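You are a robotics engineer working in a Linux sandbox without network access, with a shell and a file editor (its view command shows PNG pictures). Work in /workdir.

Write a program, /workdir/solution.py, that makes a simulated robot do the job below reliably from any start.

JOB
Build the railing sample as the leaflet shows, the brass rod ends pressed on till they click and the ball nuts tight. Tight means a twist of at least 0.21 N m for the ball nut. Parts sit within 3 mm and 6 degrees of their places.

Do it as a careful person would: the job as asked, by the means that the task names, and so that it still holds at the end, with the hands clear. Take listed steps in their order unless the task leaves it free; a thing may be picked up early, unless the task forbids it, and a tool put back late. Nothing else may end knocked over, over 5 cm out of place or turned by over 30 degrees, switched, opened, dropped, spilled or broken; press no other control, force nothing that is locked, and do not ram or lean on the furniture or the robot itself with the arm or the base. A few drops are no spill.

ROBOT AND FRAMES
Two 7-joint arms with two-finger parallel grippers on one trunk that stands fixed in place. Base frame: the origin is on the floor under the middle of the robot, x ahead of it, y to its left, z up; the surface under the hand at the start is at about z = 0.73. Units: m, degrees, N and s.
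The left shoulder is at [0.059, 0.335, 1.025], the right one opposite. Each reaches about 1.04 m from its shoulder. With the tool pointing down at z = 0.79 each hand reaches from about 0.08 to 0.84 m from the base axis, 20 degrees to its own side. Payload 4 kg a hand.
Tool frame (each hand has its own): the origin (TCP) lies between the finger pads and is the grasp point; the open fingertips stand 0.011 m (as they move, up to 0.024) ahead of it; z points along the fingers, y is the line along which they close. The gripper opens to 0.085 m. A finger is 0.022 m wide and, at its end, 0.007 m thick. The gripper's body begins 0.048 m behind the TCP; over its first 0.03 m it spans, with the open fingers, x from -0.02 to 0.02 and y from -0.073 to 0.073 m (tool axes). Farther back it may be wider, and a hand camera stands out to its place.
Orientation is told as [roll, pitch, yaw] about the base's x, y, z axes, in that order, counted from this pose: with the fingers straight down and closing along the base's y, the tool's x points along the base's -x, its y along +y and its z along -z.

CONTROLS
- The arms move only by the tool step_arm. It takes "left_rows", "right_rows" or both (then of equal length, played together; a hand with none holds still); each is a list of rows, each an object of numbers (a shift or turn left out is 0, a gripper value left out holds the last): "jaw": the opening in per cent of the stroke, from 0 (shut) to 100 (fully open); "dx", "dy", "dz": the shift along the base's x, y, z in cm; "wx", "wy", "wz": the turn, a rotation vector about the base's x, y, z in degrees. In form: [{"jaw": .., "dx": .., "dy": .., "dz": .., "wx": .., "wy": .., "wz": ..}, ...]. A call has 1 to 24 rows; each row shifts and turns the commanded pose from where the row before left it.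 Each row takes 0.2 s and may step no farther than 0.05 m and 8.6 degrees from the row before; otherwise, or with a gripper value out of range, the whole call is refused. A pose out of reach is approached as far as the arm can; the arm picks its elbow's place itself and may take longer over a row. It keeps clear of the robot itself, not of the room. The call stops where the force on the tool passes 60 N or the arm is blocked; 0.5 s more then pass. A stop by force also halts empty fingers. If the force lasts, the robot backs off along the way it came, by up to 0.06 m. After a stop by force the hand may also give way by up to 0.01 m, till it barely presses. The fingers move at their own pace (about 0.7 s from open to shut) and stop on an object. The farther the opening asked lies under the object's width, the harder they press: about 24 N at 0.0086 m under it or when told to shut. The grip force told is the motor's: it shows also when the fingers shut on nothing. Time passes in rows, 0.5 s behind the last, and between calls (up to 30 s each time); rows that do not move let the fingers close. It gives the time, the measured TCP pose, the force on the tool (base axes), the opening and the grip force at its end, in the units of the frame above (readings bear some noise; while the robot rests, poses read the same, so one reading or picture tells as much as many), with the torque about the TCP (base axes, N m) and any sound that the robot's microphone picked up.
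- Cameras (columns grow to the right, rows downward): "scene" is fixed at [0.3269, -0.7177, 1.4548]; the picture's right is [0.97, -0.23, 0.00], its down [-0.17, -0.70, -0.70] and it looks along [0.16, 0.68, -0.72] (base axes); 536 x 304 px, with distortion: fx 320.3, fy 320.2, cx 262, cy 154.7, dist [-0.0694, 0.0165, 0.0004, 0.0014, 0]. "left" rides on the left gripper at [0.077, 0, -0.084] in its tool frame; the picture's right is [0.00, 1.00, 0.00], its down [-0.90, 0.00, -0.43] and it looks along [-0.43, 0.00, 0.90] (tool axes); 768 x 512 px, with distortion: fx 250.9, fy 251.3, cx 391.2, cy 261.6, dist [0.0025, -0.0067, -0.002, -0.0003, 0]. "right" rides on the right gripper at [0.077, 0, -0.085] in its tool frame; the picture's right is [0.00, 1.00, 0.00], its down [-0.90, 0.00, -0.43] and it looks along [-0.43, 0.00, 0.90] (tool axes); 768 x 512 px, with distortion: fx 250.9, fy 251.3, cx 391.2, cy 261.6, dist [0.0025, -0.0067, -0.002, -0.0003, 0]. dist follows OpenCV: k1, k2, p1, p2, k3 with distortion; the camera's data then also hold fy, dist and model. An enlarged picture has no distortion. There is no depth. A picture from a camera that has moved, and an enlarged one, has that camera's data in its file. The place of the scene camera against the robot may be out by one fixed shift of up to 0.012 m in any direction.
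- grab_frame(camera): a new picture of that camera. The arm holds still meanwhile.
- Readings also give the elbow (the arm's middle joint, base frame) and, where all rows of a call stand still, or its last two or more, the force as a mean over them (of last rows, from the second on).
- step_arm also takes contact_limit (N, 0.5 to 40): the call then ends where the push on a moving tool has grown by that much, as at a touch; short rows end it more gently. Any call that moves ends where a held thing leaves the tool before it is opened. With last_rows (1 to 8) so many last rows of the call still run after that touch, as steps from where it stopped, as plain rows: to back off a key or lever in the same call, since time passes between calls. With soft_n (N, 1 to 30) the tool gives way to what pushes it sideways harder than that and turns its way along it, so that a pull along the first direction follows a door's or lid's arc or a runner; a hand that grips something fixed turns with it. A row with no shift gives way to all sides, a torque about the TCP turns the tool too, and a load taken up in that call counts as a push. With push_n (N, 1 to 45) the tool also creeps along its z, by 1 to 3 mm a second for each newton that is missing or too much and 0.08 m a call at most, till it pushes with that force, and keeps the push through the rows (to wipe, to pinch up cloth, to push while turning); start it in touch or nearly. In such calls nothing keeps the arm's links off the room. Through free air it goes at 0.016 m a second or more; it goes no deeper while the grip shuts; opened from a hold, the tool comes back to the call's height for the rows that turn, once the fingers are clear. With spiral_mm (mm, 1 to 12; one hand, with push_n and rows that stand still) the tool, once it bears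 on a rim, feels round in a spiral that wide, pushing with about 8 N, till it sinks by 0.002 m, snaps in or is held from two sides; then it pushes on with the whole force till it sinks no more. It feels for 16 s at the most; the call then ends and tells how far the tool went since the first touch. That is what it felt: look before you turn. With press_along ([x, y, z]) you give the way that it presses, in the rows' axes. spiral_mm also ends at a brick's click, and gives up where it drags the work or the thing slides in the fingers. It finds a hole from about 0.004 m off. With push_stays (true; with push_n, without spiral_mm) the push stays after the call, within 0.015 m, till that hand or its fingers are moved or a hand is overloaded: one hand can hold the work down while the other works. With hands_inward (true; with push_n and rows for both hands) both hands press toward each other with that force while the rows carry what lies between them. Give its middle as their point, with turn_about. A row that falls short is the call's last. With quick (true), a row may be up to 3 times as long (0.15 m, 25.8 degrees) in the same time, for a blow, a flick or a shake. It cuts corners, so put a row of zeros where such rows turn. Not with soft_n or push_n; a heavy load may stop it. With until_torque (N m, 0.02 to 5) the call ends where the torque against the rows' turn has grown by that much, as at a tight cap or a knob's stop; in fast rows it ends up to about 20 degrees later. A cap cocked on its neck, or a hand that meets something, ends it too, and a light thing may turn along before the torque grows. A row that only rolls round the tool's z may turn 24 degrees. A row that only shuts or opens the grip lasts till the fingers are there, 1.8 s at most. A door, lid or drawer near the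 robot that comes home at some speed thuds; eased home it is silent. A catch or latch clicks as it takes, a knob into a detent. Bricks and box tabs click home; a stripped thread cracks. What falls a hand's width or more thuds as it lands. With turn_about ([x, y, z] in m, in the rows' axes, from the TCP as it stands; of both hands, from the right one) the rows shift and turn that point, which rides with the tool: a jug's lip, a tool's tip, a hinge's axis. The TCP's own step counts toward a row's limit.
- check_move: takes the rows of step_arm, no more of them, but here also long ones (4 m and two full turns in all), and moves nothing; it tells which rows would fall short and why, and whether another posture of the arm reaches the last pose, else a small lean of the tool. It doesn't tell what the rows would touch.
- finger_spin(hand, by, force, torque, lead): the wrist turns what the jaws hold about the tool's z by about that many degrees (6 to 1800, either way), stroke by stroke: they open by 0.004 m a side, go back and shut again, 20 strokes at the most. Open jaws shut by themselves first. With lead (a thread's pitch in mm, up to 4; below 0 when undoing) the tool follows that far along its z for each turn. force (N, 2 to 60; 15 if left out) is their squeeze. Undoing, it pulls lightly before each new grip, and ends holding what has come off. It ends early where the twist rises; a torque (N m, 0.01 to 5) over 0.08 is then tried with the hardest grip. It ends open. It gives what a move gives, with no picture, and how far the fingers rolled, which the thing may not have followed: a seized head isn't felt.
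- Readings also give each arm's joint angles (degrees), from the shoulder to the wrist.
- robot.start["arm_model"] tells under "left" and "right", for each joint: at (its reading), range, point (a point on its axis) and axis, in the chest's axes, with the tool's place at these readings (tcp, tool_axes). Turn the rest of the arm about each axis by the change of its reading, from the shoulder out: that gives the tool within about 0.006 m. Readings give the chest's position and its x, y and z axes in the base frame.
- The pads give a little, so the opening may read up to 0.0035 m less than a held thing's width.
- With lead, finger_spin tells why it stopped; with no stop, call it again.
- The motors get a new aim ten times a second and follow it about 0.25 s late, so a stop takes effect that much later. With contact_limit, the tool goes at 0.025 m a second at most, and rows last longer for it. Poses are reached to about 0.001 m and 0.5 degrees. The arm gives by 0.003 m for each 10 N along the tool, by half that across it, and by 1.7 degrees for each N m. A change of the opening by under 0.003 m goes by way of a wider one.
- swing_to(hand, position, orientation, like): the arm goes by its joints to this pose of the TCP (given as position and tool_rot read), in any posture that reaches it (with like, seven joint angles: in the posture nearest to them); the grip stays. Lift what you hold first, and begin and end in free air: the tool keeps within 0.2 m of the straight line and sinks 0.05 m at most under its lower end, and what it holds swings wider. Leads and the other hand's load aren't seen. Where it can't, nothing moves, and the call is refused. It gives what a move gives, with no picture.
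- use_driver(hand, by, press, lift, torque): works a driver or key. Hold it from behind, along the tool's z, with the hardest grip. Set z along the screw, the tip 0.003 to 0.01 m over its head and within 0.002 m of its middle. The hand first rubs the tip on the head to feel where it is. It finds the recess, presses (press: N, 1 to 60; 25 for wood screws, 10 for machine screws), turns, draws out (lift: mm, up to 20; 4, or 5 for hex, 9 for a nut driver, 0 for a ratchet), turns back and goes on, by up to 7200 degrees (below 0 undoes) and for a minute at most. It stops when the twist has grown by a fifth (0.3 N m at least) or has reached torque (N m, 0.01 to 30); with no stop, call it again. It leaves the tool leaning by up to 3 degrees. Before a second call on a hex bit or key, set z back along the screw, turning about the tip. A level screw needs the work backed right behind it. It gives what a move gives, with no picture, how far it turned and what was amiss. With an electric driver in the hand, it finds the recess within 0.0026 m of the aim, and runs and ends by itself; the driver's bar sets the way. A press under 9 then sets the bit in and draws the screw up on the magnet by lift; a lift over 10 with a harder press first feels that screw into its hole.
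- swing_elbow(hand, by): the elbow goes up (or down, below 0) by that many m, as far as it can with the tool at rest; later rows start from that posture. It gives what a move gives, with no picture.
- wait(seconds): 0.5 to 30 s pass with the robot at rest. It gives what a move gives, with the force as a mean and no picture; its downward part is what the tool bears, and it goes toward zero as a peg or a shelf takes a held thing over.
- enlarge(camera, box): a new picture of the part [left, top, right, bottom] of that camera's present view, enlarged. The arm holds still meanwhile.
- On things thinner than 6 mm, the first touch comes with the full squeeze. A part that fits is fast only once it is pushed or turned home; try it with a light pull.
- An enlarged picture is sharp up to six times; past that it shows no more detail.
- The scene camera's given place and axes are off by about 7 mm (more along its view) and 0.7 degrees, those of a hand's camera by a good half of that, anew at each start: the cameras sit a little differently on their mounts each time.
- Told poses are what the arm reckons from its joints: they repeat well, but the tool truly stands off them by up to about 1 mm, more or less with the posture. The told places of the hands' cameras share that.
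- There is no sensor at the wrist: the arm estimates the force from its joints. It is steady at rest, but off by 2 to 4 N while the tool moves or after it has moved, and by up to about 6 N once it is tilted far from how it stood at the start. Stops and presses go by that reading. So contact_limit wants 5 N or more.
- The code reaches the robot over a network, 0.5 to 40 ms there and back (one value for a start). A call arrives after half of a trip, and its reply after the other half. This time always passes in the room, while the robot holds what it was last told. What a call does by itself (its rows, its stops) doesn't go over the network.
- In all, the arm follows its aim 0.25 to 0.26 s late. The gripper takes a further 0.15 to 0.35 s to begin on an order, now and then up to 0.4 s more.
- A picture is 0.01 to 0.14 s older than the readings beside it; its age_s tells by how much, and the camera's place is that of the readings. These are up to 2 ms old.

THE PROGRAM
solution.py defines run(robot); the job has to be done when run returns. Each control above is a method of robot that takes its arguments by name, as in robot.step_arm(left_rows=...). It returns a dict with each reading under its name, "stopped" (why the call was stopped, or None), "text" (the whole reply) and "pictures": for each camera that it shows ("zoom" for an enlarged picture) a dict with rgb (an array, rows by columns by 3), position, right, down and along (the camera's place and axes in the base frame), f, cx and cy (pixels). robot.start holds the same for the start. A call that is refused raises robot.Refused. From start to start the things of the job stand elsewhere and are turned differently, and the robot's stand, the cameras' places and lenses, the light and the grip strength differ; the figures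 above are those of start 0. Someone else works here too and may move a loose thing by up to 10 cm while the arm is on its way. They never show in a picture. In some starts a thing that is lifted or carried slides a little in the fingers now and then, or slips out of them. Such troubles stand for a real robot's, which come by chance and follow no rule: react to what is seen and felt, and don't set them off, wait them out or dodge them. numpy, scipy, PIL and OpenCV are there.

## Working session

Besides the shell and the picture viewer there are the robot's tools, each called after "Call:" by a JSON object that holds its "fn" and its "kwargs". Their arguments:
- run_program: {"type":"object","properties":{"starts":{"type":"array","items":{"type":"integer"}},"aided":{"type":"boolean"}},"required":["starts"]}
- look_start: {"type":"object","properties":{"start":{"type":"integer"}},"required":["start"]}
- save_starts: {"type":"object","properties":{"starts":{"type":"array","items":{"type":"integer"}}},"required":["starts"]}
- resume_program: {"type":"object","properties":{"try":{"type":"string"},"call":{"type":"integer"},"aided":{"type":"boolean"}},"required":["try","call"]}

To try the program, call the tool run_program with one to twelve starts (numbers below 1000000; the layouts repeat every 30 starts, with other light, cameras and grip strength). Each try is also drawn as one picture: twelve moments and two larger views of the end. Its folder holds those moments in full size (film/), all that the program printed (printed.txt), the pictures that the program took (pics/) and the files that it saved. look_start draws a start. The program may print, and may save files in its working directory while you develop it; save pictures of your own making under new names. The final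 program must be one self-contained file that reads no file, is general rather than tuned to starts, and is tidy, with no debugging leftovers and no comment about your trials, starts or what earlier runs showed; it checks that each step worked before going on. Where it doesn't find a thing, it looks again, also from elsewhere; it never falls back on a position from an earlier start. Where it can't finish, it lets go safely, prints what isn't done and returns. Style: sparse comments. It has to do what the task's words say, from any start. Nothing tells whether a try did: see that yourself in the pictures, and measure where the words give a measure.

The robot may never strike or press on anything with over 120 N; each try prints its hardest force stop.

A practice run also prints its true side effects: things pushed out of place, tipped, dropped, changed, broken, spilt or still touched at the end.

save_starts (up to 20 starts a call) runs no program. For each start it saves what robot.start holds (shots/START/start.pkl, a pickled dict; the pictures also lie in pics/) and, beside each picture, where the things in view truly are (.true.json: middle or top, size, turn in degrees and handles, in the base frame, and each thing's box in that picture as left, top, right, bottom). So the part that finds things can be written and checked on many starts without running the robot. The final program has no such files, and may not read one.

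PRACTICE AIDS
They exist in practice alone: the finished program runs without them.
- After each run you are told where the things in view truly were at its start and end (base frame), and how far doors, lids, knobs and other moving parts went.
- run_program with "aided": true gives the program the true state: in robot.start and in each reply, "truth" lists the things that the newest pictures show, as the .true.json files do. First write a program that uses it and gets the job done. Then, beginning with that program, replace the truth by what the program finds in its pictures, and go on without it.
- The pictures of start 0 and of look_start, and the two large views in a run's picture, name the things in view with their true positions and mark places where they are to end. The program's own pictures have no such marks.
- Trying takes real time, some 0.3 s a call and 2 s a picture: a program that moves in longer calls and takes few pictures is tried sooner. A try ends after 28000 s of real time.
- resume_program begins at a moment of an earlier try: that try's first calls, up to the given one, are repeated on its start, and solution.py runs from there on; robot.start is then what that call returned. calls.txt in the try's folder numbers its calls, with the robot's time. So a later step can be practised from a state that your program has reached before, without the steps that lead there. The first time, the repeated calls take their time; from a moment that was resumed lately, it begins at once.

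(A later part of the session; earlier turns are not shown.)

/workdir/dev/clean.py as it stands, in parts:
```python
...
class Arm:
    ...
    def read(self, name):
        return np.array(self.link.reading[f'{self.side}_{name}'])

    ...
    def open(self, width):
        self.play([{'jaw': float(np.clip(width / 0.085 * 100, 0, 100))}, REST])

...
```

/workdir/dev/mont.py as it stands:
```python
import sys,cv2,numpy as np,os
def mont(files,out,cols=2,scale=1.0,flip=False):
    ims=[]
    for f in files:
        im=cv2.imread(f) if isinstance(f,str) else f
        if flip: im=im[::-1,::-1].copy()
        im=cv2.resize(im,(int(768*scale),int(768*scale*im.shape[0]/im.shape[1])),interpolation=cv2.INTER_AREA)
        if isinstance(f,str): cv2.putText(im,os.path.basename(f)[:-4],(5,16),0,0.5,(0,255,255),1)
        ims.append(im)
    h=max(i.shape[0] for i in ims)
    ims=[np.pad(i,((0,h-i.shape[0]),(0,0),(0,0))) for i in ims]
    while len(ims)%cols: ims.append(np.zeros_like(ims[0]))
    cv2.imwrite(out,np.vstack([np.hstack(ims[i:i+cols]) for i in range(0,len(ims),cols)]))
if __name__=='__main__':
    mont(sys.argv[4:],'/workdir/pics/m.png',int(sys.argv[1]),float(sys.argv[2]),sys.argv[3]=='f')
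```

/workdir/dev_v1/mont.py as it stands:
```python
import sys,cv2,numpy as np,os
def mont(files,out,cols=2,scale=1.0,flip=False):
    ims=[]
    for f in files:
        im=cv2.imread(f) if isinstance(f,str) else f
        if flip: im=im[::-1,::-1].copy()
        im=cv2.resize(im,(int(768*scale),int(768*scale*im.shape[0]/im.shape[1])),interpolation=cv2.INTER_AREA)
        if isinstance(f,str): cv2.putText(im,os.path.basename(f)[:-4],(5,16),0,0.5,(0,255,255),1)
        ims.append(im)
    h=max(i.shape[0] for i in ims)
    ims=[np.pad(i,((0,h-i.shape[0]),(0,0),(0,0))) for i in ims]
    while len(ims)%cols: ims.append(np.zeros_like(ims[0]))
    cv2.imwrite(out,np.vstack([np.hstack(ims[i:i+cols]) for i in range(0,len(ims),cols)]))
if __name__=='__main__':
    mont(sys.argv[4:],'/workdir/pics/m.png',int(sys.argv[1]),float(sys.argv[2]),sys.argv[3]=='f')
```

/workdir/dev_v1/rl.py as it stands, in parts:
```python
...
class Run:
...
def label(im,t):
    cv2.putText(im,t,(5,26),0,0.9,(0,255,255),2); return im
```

```bash
cd /workdir; grep -v '  plan\|  gauge\|squeeze' runs/024_start1/log.txt | cut -c1-190 | head -60; echo ------; grep -v '  plan\|  gauge\|squeeze' runs/024_start7/log.txt | cut -c1-190 | head -50
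```

```text
    33 c20 p9   tune left [-0.9 -0.8  1. ] [528.8  60.2 753.9] True
    67 c40 p18   tune right [ 1.4 -0.5 -4.9] [528.3  60.  753.9] True
    67 c40 p18   found neck0.83 neck0.82 end0.79 rail0.78 end0.70 nut0.68 post0.67 cover0.63 end0.72 nut0.61 rod0.59 rod0.59 rod0.59 post0.58 cover0.58 washer0.57 washer0.56 lacking {}
    67 c40 p18 INSTALL post 0 cpu 32
   106 c45 p20   weigh post [19] 0.50 moved [ 0.8 -1.1  0. ] err [ 1.1 -0.3 -0. ] tilt 0/0
   110 c48 p21   weigh post [19, 20] 0.56 moved [ 0. -0. -0.] err [ 1.1 -0.3 -0. ] tilt 0/0
   115 c50 p21   advance True gap -0.6 off [ 0.6  0.4 -0.6] F [-1.3  2.5  0. ] 
   121 c53 p21   reply ['stopped in row 15 (left hand): the held thing left the tool; the commanded pose is now the measured one']
   121 c53 p21 PRINT post 1: the post slipped out
   134 c61 p24   hunt post [('post', np.float64(0.58), 'err [0.1 0.5 0. ] tilt 0/0'), ('post', np.float64(0.6), 'err [ 0.5 -0.2 -0.3] tilt 90/90')]
   156 c66 p26   weigh post [25] 0.63 moved [ 0.   0.2 -0. ] err [0.1 0.8 0. ] tilt 0/0
   167 c70 p27   weigh post [25, 26] 0.68 moved [ 0.  -0.2 -0.1] err [ 0.2  0.6 -0.1] tilt 0/0
   174 c74 p27   advance True gap -0.9 off [-0.6  0.1 -0.9] F [-0.4  0.8 -5. ] 
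   180 c78 p28   regrip post 27 shift [ 0.3 -0.3  0.1] turn [ 0.   0.1 -0. ] sup 0.70>0.73 err [ 0.3  0.5 -0.3] tilt 0/0
   186 c82 p28   advance True gap -0.4 off [-0.3  0.3 -0.4] F [ 1.  -1.  -0.8] 
   199 c87 p29   shown post 28 0.54 err [-0.   0.1 -0.1] tilt 0/0
   199 c87 p29 INSTALL post 1 cpu 47
   210 c93 p32   study post [29, 30, 31] 0.68 True err [ 0.1 -0.2 -0.3] tilt 90/90
   210 c93 p32 PRINT post 2: there is no way to grip the post
   225 c101 p35   study post [32, 33, 34] 0.69 True err [ 0.1 -0.2 -0.3] tilt 90/90
   225 c101 p35 PRINT post 2: there is no way to grip the post
   241 c109 p38   study post [35, 36, 37] 0.67 True err [ 0.2 -0.1 -0.2] tilt 90/90
   241 c109 p38 PRINT post 2: there is no way to grip the post
   297 c135 p49   hunt post [('post', np.float64(0.3), 'err [  4.   65.  -12.2] tilt 86/90')]
   339 c141 p52   study post [49, 50, 51] 0.33 False err [  4.6  63.9 -21.7] tilt 86/90
   339 c141 p52 PRINT post 2: there is no way to grip the post
   359 c150 p55   study post [52, 53, 54] 0.36 False err [  5.9  64.3 -23.4] tilt 88/90
   359 c150 p55 PRINT post 2: there is no way to grip the post
   380 c159 p58   study post [55, 56, 57] 0.36 False err [  8.4  65.5 -30.1] tilt 93/90
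   380 c159 p58 PRINT post 2: there is no way to grip the post
   444 c185 p69   hunt post [('post', np.float64(0.31), 'err [-73.4 117.  -12. ] tilt 1/0')]
   486 c192 p72   study post [69, 70, 71] 0.18 True err [-14.8 124.6 -98.2] tilt 90/0
   486 c192 p72 PRINT post 2: the post is not where it seemed to be
   534 c217 p83   hunt post [('post', np.float64(0.32), 'err [-15.3 116.8 -12.8] tilt 2/0')]
   577 c224 p86   study post [83, 84, 85] 0.22 True err [ -7.5 133.2 -98.2] tilt 90/0
   577 c224 p86 PRINT post 2: the post is not where it seemed to be
   592 c232 p89   hunt post [('post', np.float64(0.42), 'err [ 50.9  66.6 -10. ] tilt 91/90')]
   607 c238 p92   study post [89, 90, 91] 0.23 True err [ 51.6  54.  -12.2] tilt 90/90
   607 c238 p92 PRINT post 2: the post is not where it seemed to be
   670 c265 p103   hunt post [('post', 0.24, 'err [ 24.1 -33.2  86.9] tilt 2/90')]
   713 c271 p106   study post [103, 104, 105] 0.15 False err [ 37.1 -16.9  86.9] tilt 6/90
   713 c271 p106 PRINT post 2: the post is not where it seemed to be
   725 c276 p107   shown post 106 0.05 err [ 24.4 -42.9  85.9] tilt 0/90
   730 c278 p108   shown post 107 0.02 err [ 24.4 -42.9  85.9] tilt 0/90
   777 c302 p119   hunt post [('post', np.float64(0.26), 'err [-16.3 173.8 -12.4] tilt 1/0')]
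   812 c308 p122   study post [119, 120, 121] 0.15 True err [-16.8 160.9 -98.2] tilt 90/0
   812 c308 p122 PRINT post 2: the post is not where it seemed to be
   858 c333 p133   hunt post [('post', np.float64(0.22), 'err [ 206.2 -111.8  -12.5] tilt 88/90')]
   893 c339 p136   study post [133, 134, 135] 0.14 True err [193.2 -99.4 -24.2] tilt 90/90
   893 c339 p136 PRINT post 2: the post is not where it seemed to be
   893 c339 p136 PRINT post 2 could not be fitted
   903 c342 p136 PRINT not done: post 2, cover 1, cover 2, rod 1, rod 2, rod 3, end 1, end 2, end 3, neck 1, neck 2, rail 1, washer 1, washer 2, nut 1, nut 2
   903 c342 p136 END cpu 360
------
    30 c20 p9   tune left [-0.1  1.   5.1] [529.   59.5 755.1] True
    65 c40 p18   tune right [-0.5  3.5  0. ] [528.7  59.9 755. ] True
    65 c40 p18   found neck0.79 end0.75 rail0.74 cover0.69 end0.68 post0.67 cover0.65 rod0.63 rod0.63 rod0.63 neck0.76 end0.64 washer0.56 washer0.55 post0.54 nut0.51 nut0.40~ lacking {}
    65 c40 p18 INSTALL post 0 cpu 35
   104 c45 p20   weigh post [19] 0.63 moved [-0.  -0.2 -0. ] err [ 0.8 -0.1 -0. ] tilt 0/0
   107 c48 p21   weigh post [19, 20] 0.63 moved [ 0.2  0.3 -0. ] err [ 1.   0.1 -0. ] tilt 0/0
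   114 c52 p21   advance True gap -0.9 off [ 0.2  0.6 -0.9] F [ 1.3 -0.6  0.3] 
   119 c55 p21   reply ['stopped in row 11 (left hand): the held thing left the tool; the commanded pose is now the measured one']
   119 c55 p21 PRINT post 1: the post slipped out
   131 c63 p24   hunt post [('post', np.float64(0.54), 'err [ 0.9  0.3 -0. ] tilt 0/0'), ('post', np.float64(0.63), 'err [ 1.4 -0.6 -2. ] tilt 83/82')]
   151 c68 p26   weigh post [25] 0.52 moved [-0.4  0.3  0. ] err [ 0.5  0.6 -0. ] tilt 0/0
   163 c72 p27   weigh post [25, 26] 0.65 moved [-0.1  0.1  0. ] err [0.4 0.7 0. ] tilt 0/0
   168 c74 p27   advance True gap -1.0 off [ 0.3  0.2 -1. ] F [ 0.7 -0.9  1.1] 
   174 c78 p28   regrip post 27 shift [ 0.2 -0.4 -0.1] turn [ 0.   0.1 -0. ] sup 0.60>0.66 err [-0.  -0.2 -0.5] tilt 0/0
   180 c82 p28   advance True gap -1.0 off [-0.5 -0.3 -1. ] F [-0.5 -0.1  0.2] 
   193 c87 p29   shown post 28 0.52 err [ 0.6 -0.5  0.9] tilt 0/0
   193 c87 p29 INSTALL post 1 cpu 48
   203 c93 p32   study post [29, 30, 31] 0.75 False err [ 1.  -0.5 -1.3] tilt 82/82
   203 c93 p32 PRINT post 2: there is no way to grip the post
   218 c101 p35   study post [32, 33, 34] 0.73 False err [ 0.9 -0.5 -2.2] tilt 82/82
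   218 c101 p35 PRINT post 2: there is no way to grip the post
   234 c109 p38   study post [35, 36, 37] 0.75 False err [ 1.  -0.1 -0.2] tilt 81/82
   234 c109 p38 PRINT post 2: there is no way to grip the post
   248 c117 p41   hunt post [('post', np.float64(0.3), 'err [210.2  73.7 -27.9] tilt 90/82')]
   283 c124 p44   study post [41, 42, 43] 0.21 True err [213.2  71.8 -28.2] tilt 90/82
   283 c124 p44 PRINT post 2: the post is not where it seemed to be
   339 c151 p55   hunt post [('post', np.float64(0.36), 'err [-38.9  68.7  82. ] tilt 3/82')]
   383 c157 p58   study post [55, 56, 57] 0.33 False err [-40.8  86.3 -28.8] tilt 90/82
   383 c157 p58 PRINT post 2: there is no way to grip the post
   397 c165 p61   study post [58, 59, 60] 0.55 False err [-42.4  98.6 -34.2] tilt 89/82
   397 c165 p61 PRINT post 2: there is no way to grip the post
   402 c167 p61 PRINT post 2: the post is not where it seemed to be
   407 c171 p62   shown post 61 -0.02 err [-22.4  46.9  83. ] tilt 0/82
   412 c173 p63   shown post 62 0.02 err [-22.4  46.9  83. ] tilt 0/82
   468 c197 p74   hunt post [('post', np.float64(0.24), 'err [ 22.2 -53.3 -98.7] tilt 90/0')]
   512 c204 p77   study post [74, 75, 76] 0.43 False err [  25.2  -52.7 -111.5] tilt 86/0
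   512 c204 p77 PRINT post 2: there is no way to grip the post
   517 c206 p77 PRINT post 2: the post is not where it seemed to be
   569 c232 p88   hunt post [('post', np.float64(0.21), 'err [ 1.6 48.8 81.4] tilt 1/82')]
   611 c239 p91   study post [88, 89, 90] 0.23 False err [ 7.8 50.3 68.2] tilt 7/82
   611 c239 p91 PRINT post 2: the post is not where it seemed to be
   621 c243 p92   shown post 91 -0.01 err [-21.8  46.5  83. ] tilt 0/82
   626 c245 p93   shown post 92 0.01 err [-21.8  46.5  83. ] tilt 0/82
   674 c269 p104   hunt post [('post', 0.28, 'err [-20.   -0.2 -98.6] tilt 91/0')]
   718 c277 p107   study post [104, 105, 106] 0.50 False err [ -21.3  -53.2 -108.1] tilt 86/0
   718 c277 p107 PRINT post 2: there is no way to grip the post
   736 c286 p110   study post [107, 108, 109] 0.65 False err [ -22.4  -52.  -116.8] tilt 90/0
   736 c286 p110 PRINT post 2: there is no way to grip the post
   736 c286 p110 PRINT post 2 could not be fitted
   746 c289 p110 PRINT not done: post 2, cover 1, cover 2, rod 1, rod 2, rod 3, end 1, end 2, end 3, neck 1, neck 2, rail 1, washer 1, washer 2, nut 1, nut 2
```

```bash
cd /workdir; grep -v 'squeeze' runs/024_start4/log.txt | cut -c1-190 | head -70; cat dev/rl.py
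```

```text
    30 c20 p9   tune left [ 3.5 -4.8  1.4] [427.6   9.9 753.8] True
    51 c24 p9   UNWIND right
    78 c42 p18   tune right [-1.7  4.9 -1.8] [428.4   8.7 754.3] True
    78 c42 p18   found rail0.80 neck0.79 end0.77 neck0.74 post0.69 end0.64 post0.64 end0.72 cover0.60 washer0.59 rod0.58 rod0.58 rod0.58 cover0.57 washer0.56 nut0.55 nut0.36~ lacking {}
    78 c42 p18 INSTALL post 0 cpu 40
    78 c42 p18   plan right post  [ 379.4 -398.3  843. ] (0, 0, 2, 46)
    78 c42 p18   plan left post  [ 379.4 -398.3  843. ] (17, 45, 1, 39)
    78 c42 p18   plan right post  [ 435.3 -326.4  843. ] (0, 0, 2, 46)
    78 c42 p18   plan left post  [ 435.3 -326.4  843. ] (7, 45, 1, 46)
   112 c44 p19   gauge right 18 moved [0.3 0.2] yaw -0.05 sup 0.83
   115 c46 p20   weigh post [19] 0.69 moved [ 0.6 -0.1  0. ] err [ 1.  -1.3  0. ] tilt 0/0
   115 c46 p20   plan right post  [ 380.  -398.3  843. ] (0, 0, 2, 46)
   120 c49 p21   weigh post [19, 20] 0.72 moved [-0.5 -0.   0. ] err [ 0.5 -1.3  0. ] tilt 0/0
   126 c53 p21   advance True gap 0.8 off [-0.4 -0.1  0.8] F [ 0.  -1.6  1.3] 
   133 c57 p22   regrip post 21 shift [-0.4  0.2 -0.4] turn [0.  0.1 0. ] sup 0.36>0.43 err [-0.1 -0.3  0.2] tilt 0/0
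   139 c61 p22   advance True gap 0.2 off [-0.5  1.   0.2] F [-4.1 -1.1  2.9] 
   145 c65 p23   gauge right 22 moved [-0.1 -0.6] yaw -0.17 sup 0.84 top [-0.4 -0.2]
   145 c65 p23   shown post 22 0.60 err [ 0.5 -1.8  0.2] tilt 0/0
   145 c65 p23 INSTALL post 1 cpu 42
   145 c65 p23   plan right post  [ 435.3 -326.4  843. ] (0, 0, 2, 46)
   145 c65 p23   plan left post  [ 435.3 -326.4  843. ] (0, 45, 1, 46)
   148 c67 p24   weigh post [23] 0.69 moved [0.  0.6 0. ] err [ 0.4 -0.8 -0. ] tilt 0/0
   148 c67 p24   plan right post  [ 435.4 -325.8  843. ] (0, 0, 2, 46)
   153 c70 p25   weigh post [23, 24] 0.72 moved [-0.3 -0.7  0. ] err [ 0.1 -1.5  0. ] tilt 0/0
   157 c72 p25   advance True gap -1.0 off [-0.3 -0.2 -1. ] F [-1.2 -0.9  1.5] 
   163 c76 p26   regrip post 25 shift [ 0.2 -0.1  0.1] turn [0.  0.1 0. ] sup 0.55>0.57 err [ 0.2 -0.2  0.1] tilt 0/1
   169 c80 p26   advance True gap -0.6 off [-0.   0.6 -0.6] F [-1.3  1.4  2.4] 
   175 c84 p27   gauge right 26 moved [ 0.1 -0. ] yaw -0.20 sup 0.83 top [-0.5  0.2] top [-0.5  0.6]
   175 c84 p27   shown post 26 0.74 err [ 0.1 -1.2  0.3] tilt 0/0
   175 c84 p27 INSTALL cover 0 cpu 44
   175 c84 p27   plan left cover  [526.4 125.7 749. ] (0, 40, 1, 68)
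   175 c84 p27   plan right cover  [526.4 125.7 749. ] None
   175 c84 p27   plan left cover  [537.6  36.8 749. ] None
   175 c84 p27   plan right cover  [537.6  36.8 749. ] (0, 40, 1, 68)
   178 c86 p28   weigh cover [27] 0.91 moved [-1.  -0.1 -0. ] err [-0.4 -1.3 -0. ] tilt 0/0
   178 c86 p28   plan right cover  [536.6  36.7 749. ] (0, 40, 1, 68)
   183 c89 p29   weigh cover [27, 28] 0.85 moved [0.1 0.1 0.1] err [-0.3 -1.3  0.1] tilt 0/0
   188 c93 p29   advance True gap 0.0 off [0.1 0.5 0. ] F [-2.   0.3  4.4] 
   202 c98 p30   regrip cover 29 shift [-1.6 -0.2  0.2] turn [-0.   0.3  0. ] sup 0.36>0.74 err [ 0.8 -0.7  0.5] tilt 0/1
   208 c102 p30   advance True gap 0.3 off [ 0.2 -0.8  0.3] F [-2.7 -1.8  2.3] 
   218 c105 p30   advance True gap 0.8 off [-0.7  0.6  0.8] F [-3.5  2.1  7.2] 
   224 c109 p31   gauge right 30 moved [-0.9  0.2] yaw -0.07 sup 0.82 top [1.3 0.1] top [0.3 0.8]
   224 c109 p31   shown cover 30 0.59 err [ 0.1 -0.6  0.2] tilt 0/0
   224 c109 p31 INSTALL cover 1 cpu 48
   224 c109 p31   plan left cover  [526.4 125.7 749. ] (0, 40, 1, 68)
   224 c109 p31   plan right cover  [526.4 125.7 749. ] None
   233 c112 p32   gauge left 31 moved [-0.2  1.8] yaw 0.13 sup 0.79 top [-0.1 -1. ] top [0.4 0.2]
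   236 c114 p33   weigh cover [32] 0.73 moved [-0.3  0.5  0. ] err [-0.9  0.2 -0. ] tilt 0/0
   236 c114 p33   plan left cover  [526.1 126.2 749. ] (0, 40, 1, 68)
   246 c118 p34   weigh cover [32, 33] 0.84 moved [ 0.2  0.1 -0.3] err [-0.7  0.3 -0.3] tilt 0/0
   249 c120 p34   advance True gap 0.6 off [0.5 0.1 0.6] F [-0.1  1.1  1.9] 
   263 c125 p35   regrip cover 34 shift [ 0.1 -0.3 -0.1] turn [ 0.  -0.3 -0. ] sup 0.74>0.82 err [-1.   0.1 -0.5] tilt 0/0
   268 c128 p35   advance True gap -0.4 off [ 0.7 -0.1 -0.4] F [-2.  -2.3  1.1] 
   270 c130 p35   advance False gap 148.4 off [  1.9  -0.3 148.4] F [-2.3 -1.7  1.8] stop
   283 c131 p35   reply ['the left tool went since the first touch: [-0.0029, -0.0015, -0.079]']
   287 c132 p35   advance True gap -0.2 off [-0.8 -1.1 -0.2] F [-1.2 -0.7  4.9] 
   292 c136 p36   gauge left 35 moved [-0.1 -0.3] yaw 0.07 sup 0.79 top [ 0.5 -0.5] top [-0.2  0.1]
   292 c136 p36   shown cover 35 0.47 err [0.6 0.9 0.3] tilt 0/0
   292 c136 p36 INSTALL rod 0 cpu 51
   292 c136 p36   plan left rod  [306.  297.5 759. ] (8, 110, 2, 26)
   292 c136 p36   plan left rod  [366.  297.6 759. ] (3, 110, 1, 26)
   292 c136 p36   plan left rod  [426.  297.6 759. ] (3, 110, 1, 26)
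   296 c138 p37   weigh rod [36] 0.49 moved [-0.3 -0.9  0. ] err [-1.3 -0.3 -0. ] tilt 90/90
   296 c138 p37   plan left rod  [365.7 296.7 759. ] (3, 110, 1, 26)
   306 c142 p38   weigh rod [36, 37] 0.57 moved [ 0.3  0.8 -0.1] err [-0.9  0.5 -0.1] tilt 90/90
   311 c146 p38   advance True gap 0.1 off [ 0.1 -0.3  0.1] F [-0.6  0.2  2.4] 
   316 c150 p39   regrip rod 38 shift [-0.2  0.4 -0.5] turn [-0.  -0.2  0. ] sup 0.41>0.52 err [-1.   0.3  0.3] tilt 90/90
   321 c155 p39   advance False gap 170.6 off [  1.  170.6  -0.4] F [-1.6  0.   0.2] stop
   322 c157 p40   regrip rod 39 shift [ 0.3 -0.4  0. ] turn [ 0.1 -0.   0.1] sup 0.45>0.52 err [-0.9  0.2 -0.1] tilt 90/90
   329 c163 p40   advance False gap 166.3 off [  0.5 166.3   0. ] F [-1.5 -0.2  1.3] stop
# load logs of real runs
import sys, pickle, glob
sys.path.insert(0,'/workdir/dev')
exec(open('/workdir/dev/dv.py').read())
for f in ('k_parts','k_find','k_arm','k_bench','k_job'): exec(open(f'/workdir/dev/{f}.py').read())
NAME = {'post': 'square post', 'rail': 'handrail', 'rod': 'cross rod', 'cover': 'square cover', 'washer': 'stepped washer', 'nut': 'ball nut', 'neck': 'brass neck', 'end': 'brass rod end'}
class Run:
    def __init__(s,name):
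        s.name=name; s.d=pickle.load(open(f'/workdir/runs/{name}/log.pkl','rb')); s.files=sorted(glob.glob(f'/workdir/runs/{name}/pics/*_zoom.png'),key=lambda f:int(f.split('/')[-1].split('_')[0])); s.log=s.d['log']; s.mat=s.d['mat']; s.ph=s.d['photos']
    def view(s,n,skip=None):
        e=s.ph[n]; T=e['told']; rgb=cv2.imread(s.files[n])[:,:,::-1]
        v=View(dict(position=T[:3,3],right=T[:3,0],down=T[:3,1],along=T[:3,2],f=e['f'],cx=e['centre'][0],cy=e['centre'][1],rgb=rgb),e['mount'],[(hand_shape(round(e['op']/MM)),e['T'])])
        v.n=n; v.tool=e['T']; v.things=[Thing(k,T) for k,T in e['things']]
        v.among([t for t in v.things if skip is None or np.linalg.norm(t.middle-skip)>0.012])
        return v
    def truth(s,n,kind,c):
        same=[u for u in s.ph[n]['truth'] or [] if u['name']==NAME.get(kind)]
        return min(same,key=lambda u:np.linalg.norm(c-u['centre'])) if same else None
def label(im,t):
    cv2.putText(im,t,(5,26),0,0.9,(0,255,255),2); return im
```

```bash
cd /workdir; cat > /tmp/a.py <<'E'
exec(open('/workdir/dev/rl.py').read())
ims=[]
for name,ns in (('024_start1',(21,29,30)),('024_start7',(21,29,30)),('024_start4',(19,20,21))):
    R=Run(name)
    for n in ns:
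        ims.append(label(cv2.imread(R.files[n]),f'{name} {n}'))
ims=[cv2.resize(i,(640,427)) for i in ims]
cv2.imwrite('/workdir/pics/a.png',np.vstack([np.hstack(ims[k:k+3]) for k in (0,3,6)]))
E
python /tmp/a.py; cat dev/dv.py | head -40
```

```text
import sys, pickle, time
sys.path.insert(0,'/workdir/dev')
from mont import mont
for f in ('k_kin','k_vis'): exec(open(f'/workdir/dev/{f}.py').read())
np.set_printoptions(precision=3,suppress=True,linewidth=180)
def draw(view,items,crop=None,count=600):
    im=view.rgb[:,:,::-1].copy(); im=(255*(im/255.)**0.75).astype('u1')
    k=1
    if crop is not None:
        uv=view.project(crop); lo,hi=uv.min(0),uv.max(0); c=(lo+hi)/2; h=max((hi-lo)[0]/1.5,(hi-lo)[1])*0.6
        k=256/h; o=c-[1.5*h,h]
        im=cv2.warpAffine(im,np.array([[k,0,-o[0]*k],[0,k,-o[1]*k]]),(768,512),flags=cv2.INTER_CUBIC)
    else: o=np.zeros(2)
    for shape,T in items:
        p,n,_=view.outline(shape,T,count)
        for u in (view.project(apply(T,p))-o)*k: cv2.circle(im,tuple(np.round(u*16).astype(int).tolist()),12,(0,255,0),-1,cv2.LINE_AA,4)
    return im
def verts(S): return np.vstack([S.marks.reshape(-1,3)]+S.bodies)
def locate_on(S,points):
    """for every point: two vertex indices and a fraction (dev only)"""
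    Vv=verts(S); nm=len(S.marks)
    pairs=[np.arange(2*nm).reshape(-1,2)]+S._hulls
    P=np.vstack(pairs); a,b=Vv[P[:,0]],Vv[P[:,1]]; d=b-a
    t=np.clip(np.einsum('nsk,sk->ns',points[:,None]-a,d)/np.maximum((d*d).sum(1),1e-14),0,1)
    e=np.linalg.norm(a+t[...,None]*d-points[:,None],axis=2); k=e.argmin(1)
    return P[k],t[np.arange(len(k)),k]
def hulls(S,eye):
    off=2*len(S.marks); out=[]
    for body in S.bodies:
        ahead = unit(body.mean(axis=0) - eye)
        side = unit(np.cross(ahead, np.eye(3)[np.argmin(np.abs(ahead))]))
        rays = (body - eye) @ np.array([side, np.cross(ahead, side), ahead]).T
        h = cv2.convexHull((1000 * rays[:, :2] / rays[:, 2:]).astype(np.float32), returnPoints=False).ravel()+off
        out.append(np.c_[h,np.roll(h,-1)]); off+=len(body)
    S._hulls=out
def fitdims(views,make,dims,model,sigma,reaches,dsig=2.0,count=700):
    names=list(dims); d0=np.array([dims[n] for n in names],float); n=len(sigma)
    sig=np.r_[sigma,np.ones(len(d0))*dsig]; x=np.zeros(len(sig))
    for reach in reaches:
        d=d0+(x*sig)[n:]; S=make(**dict(zip(names,d))); V0=verts(S)
```

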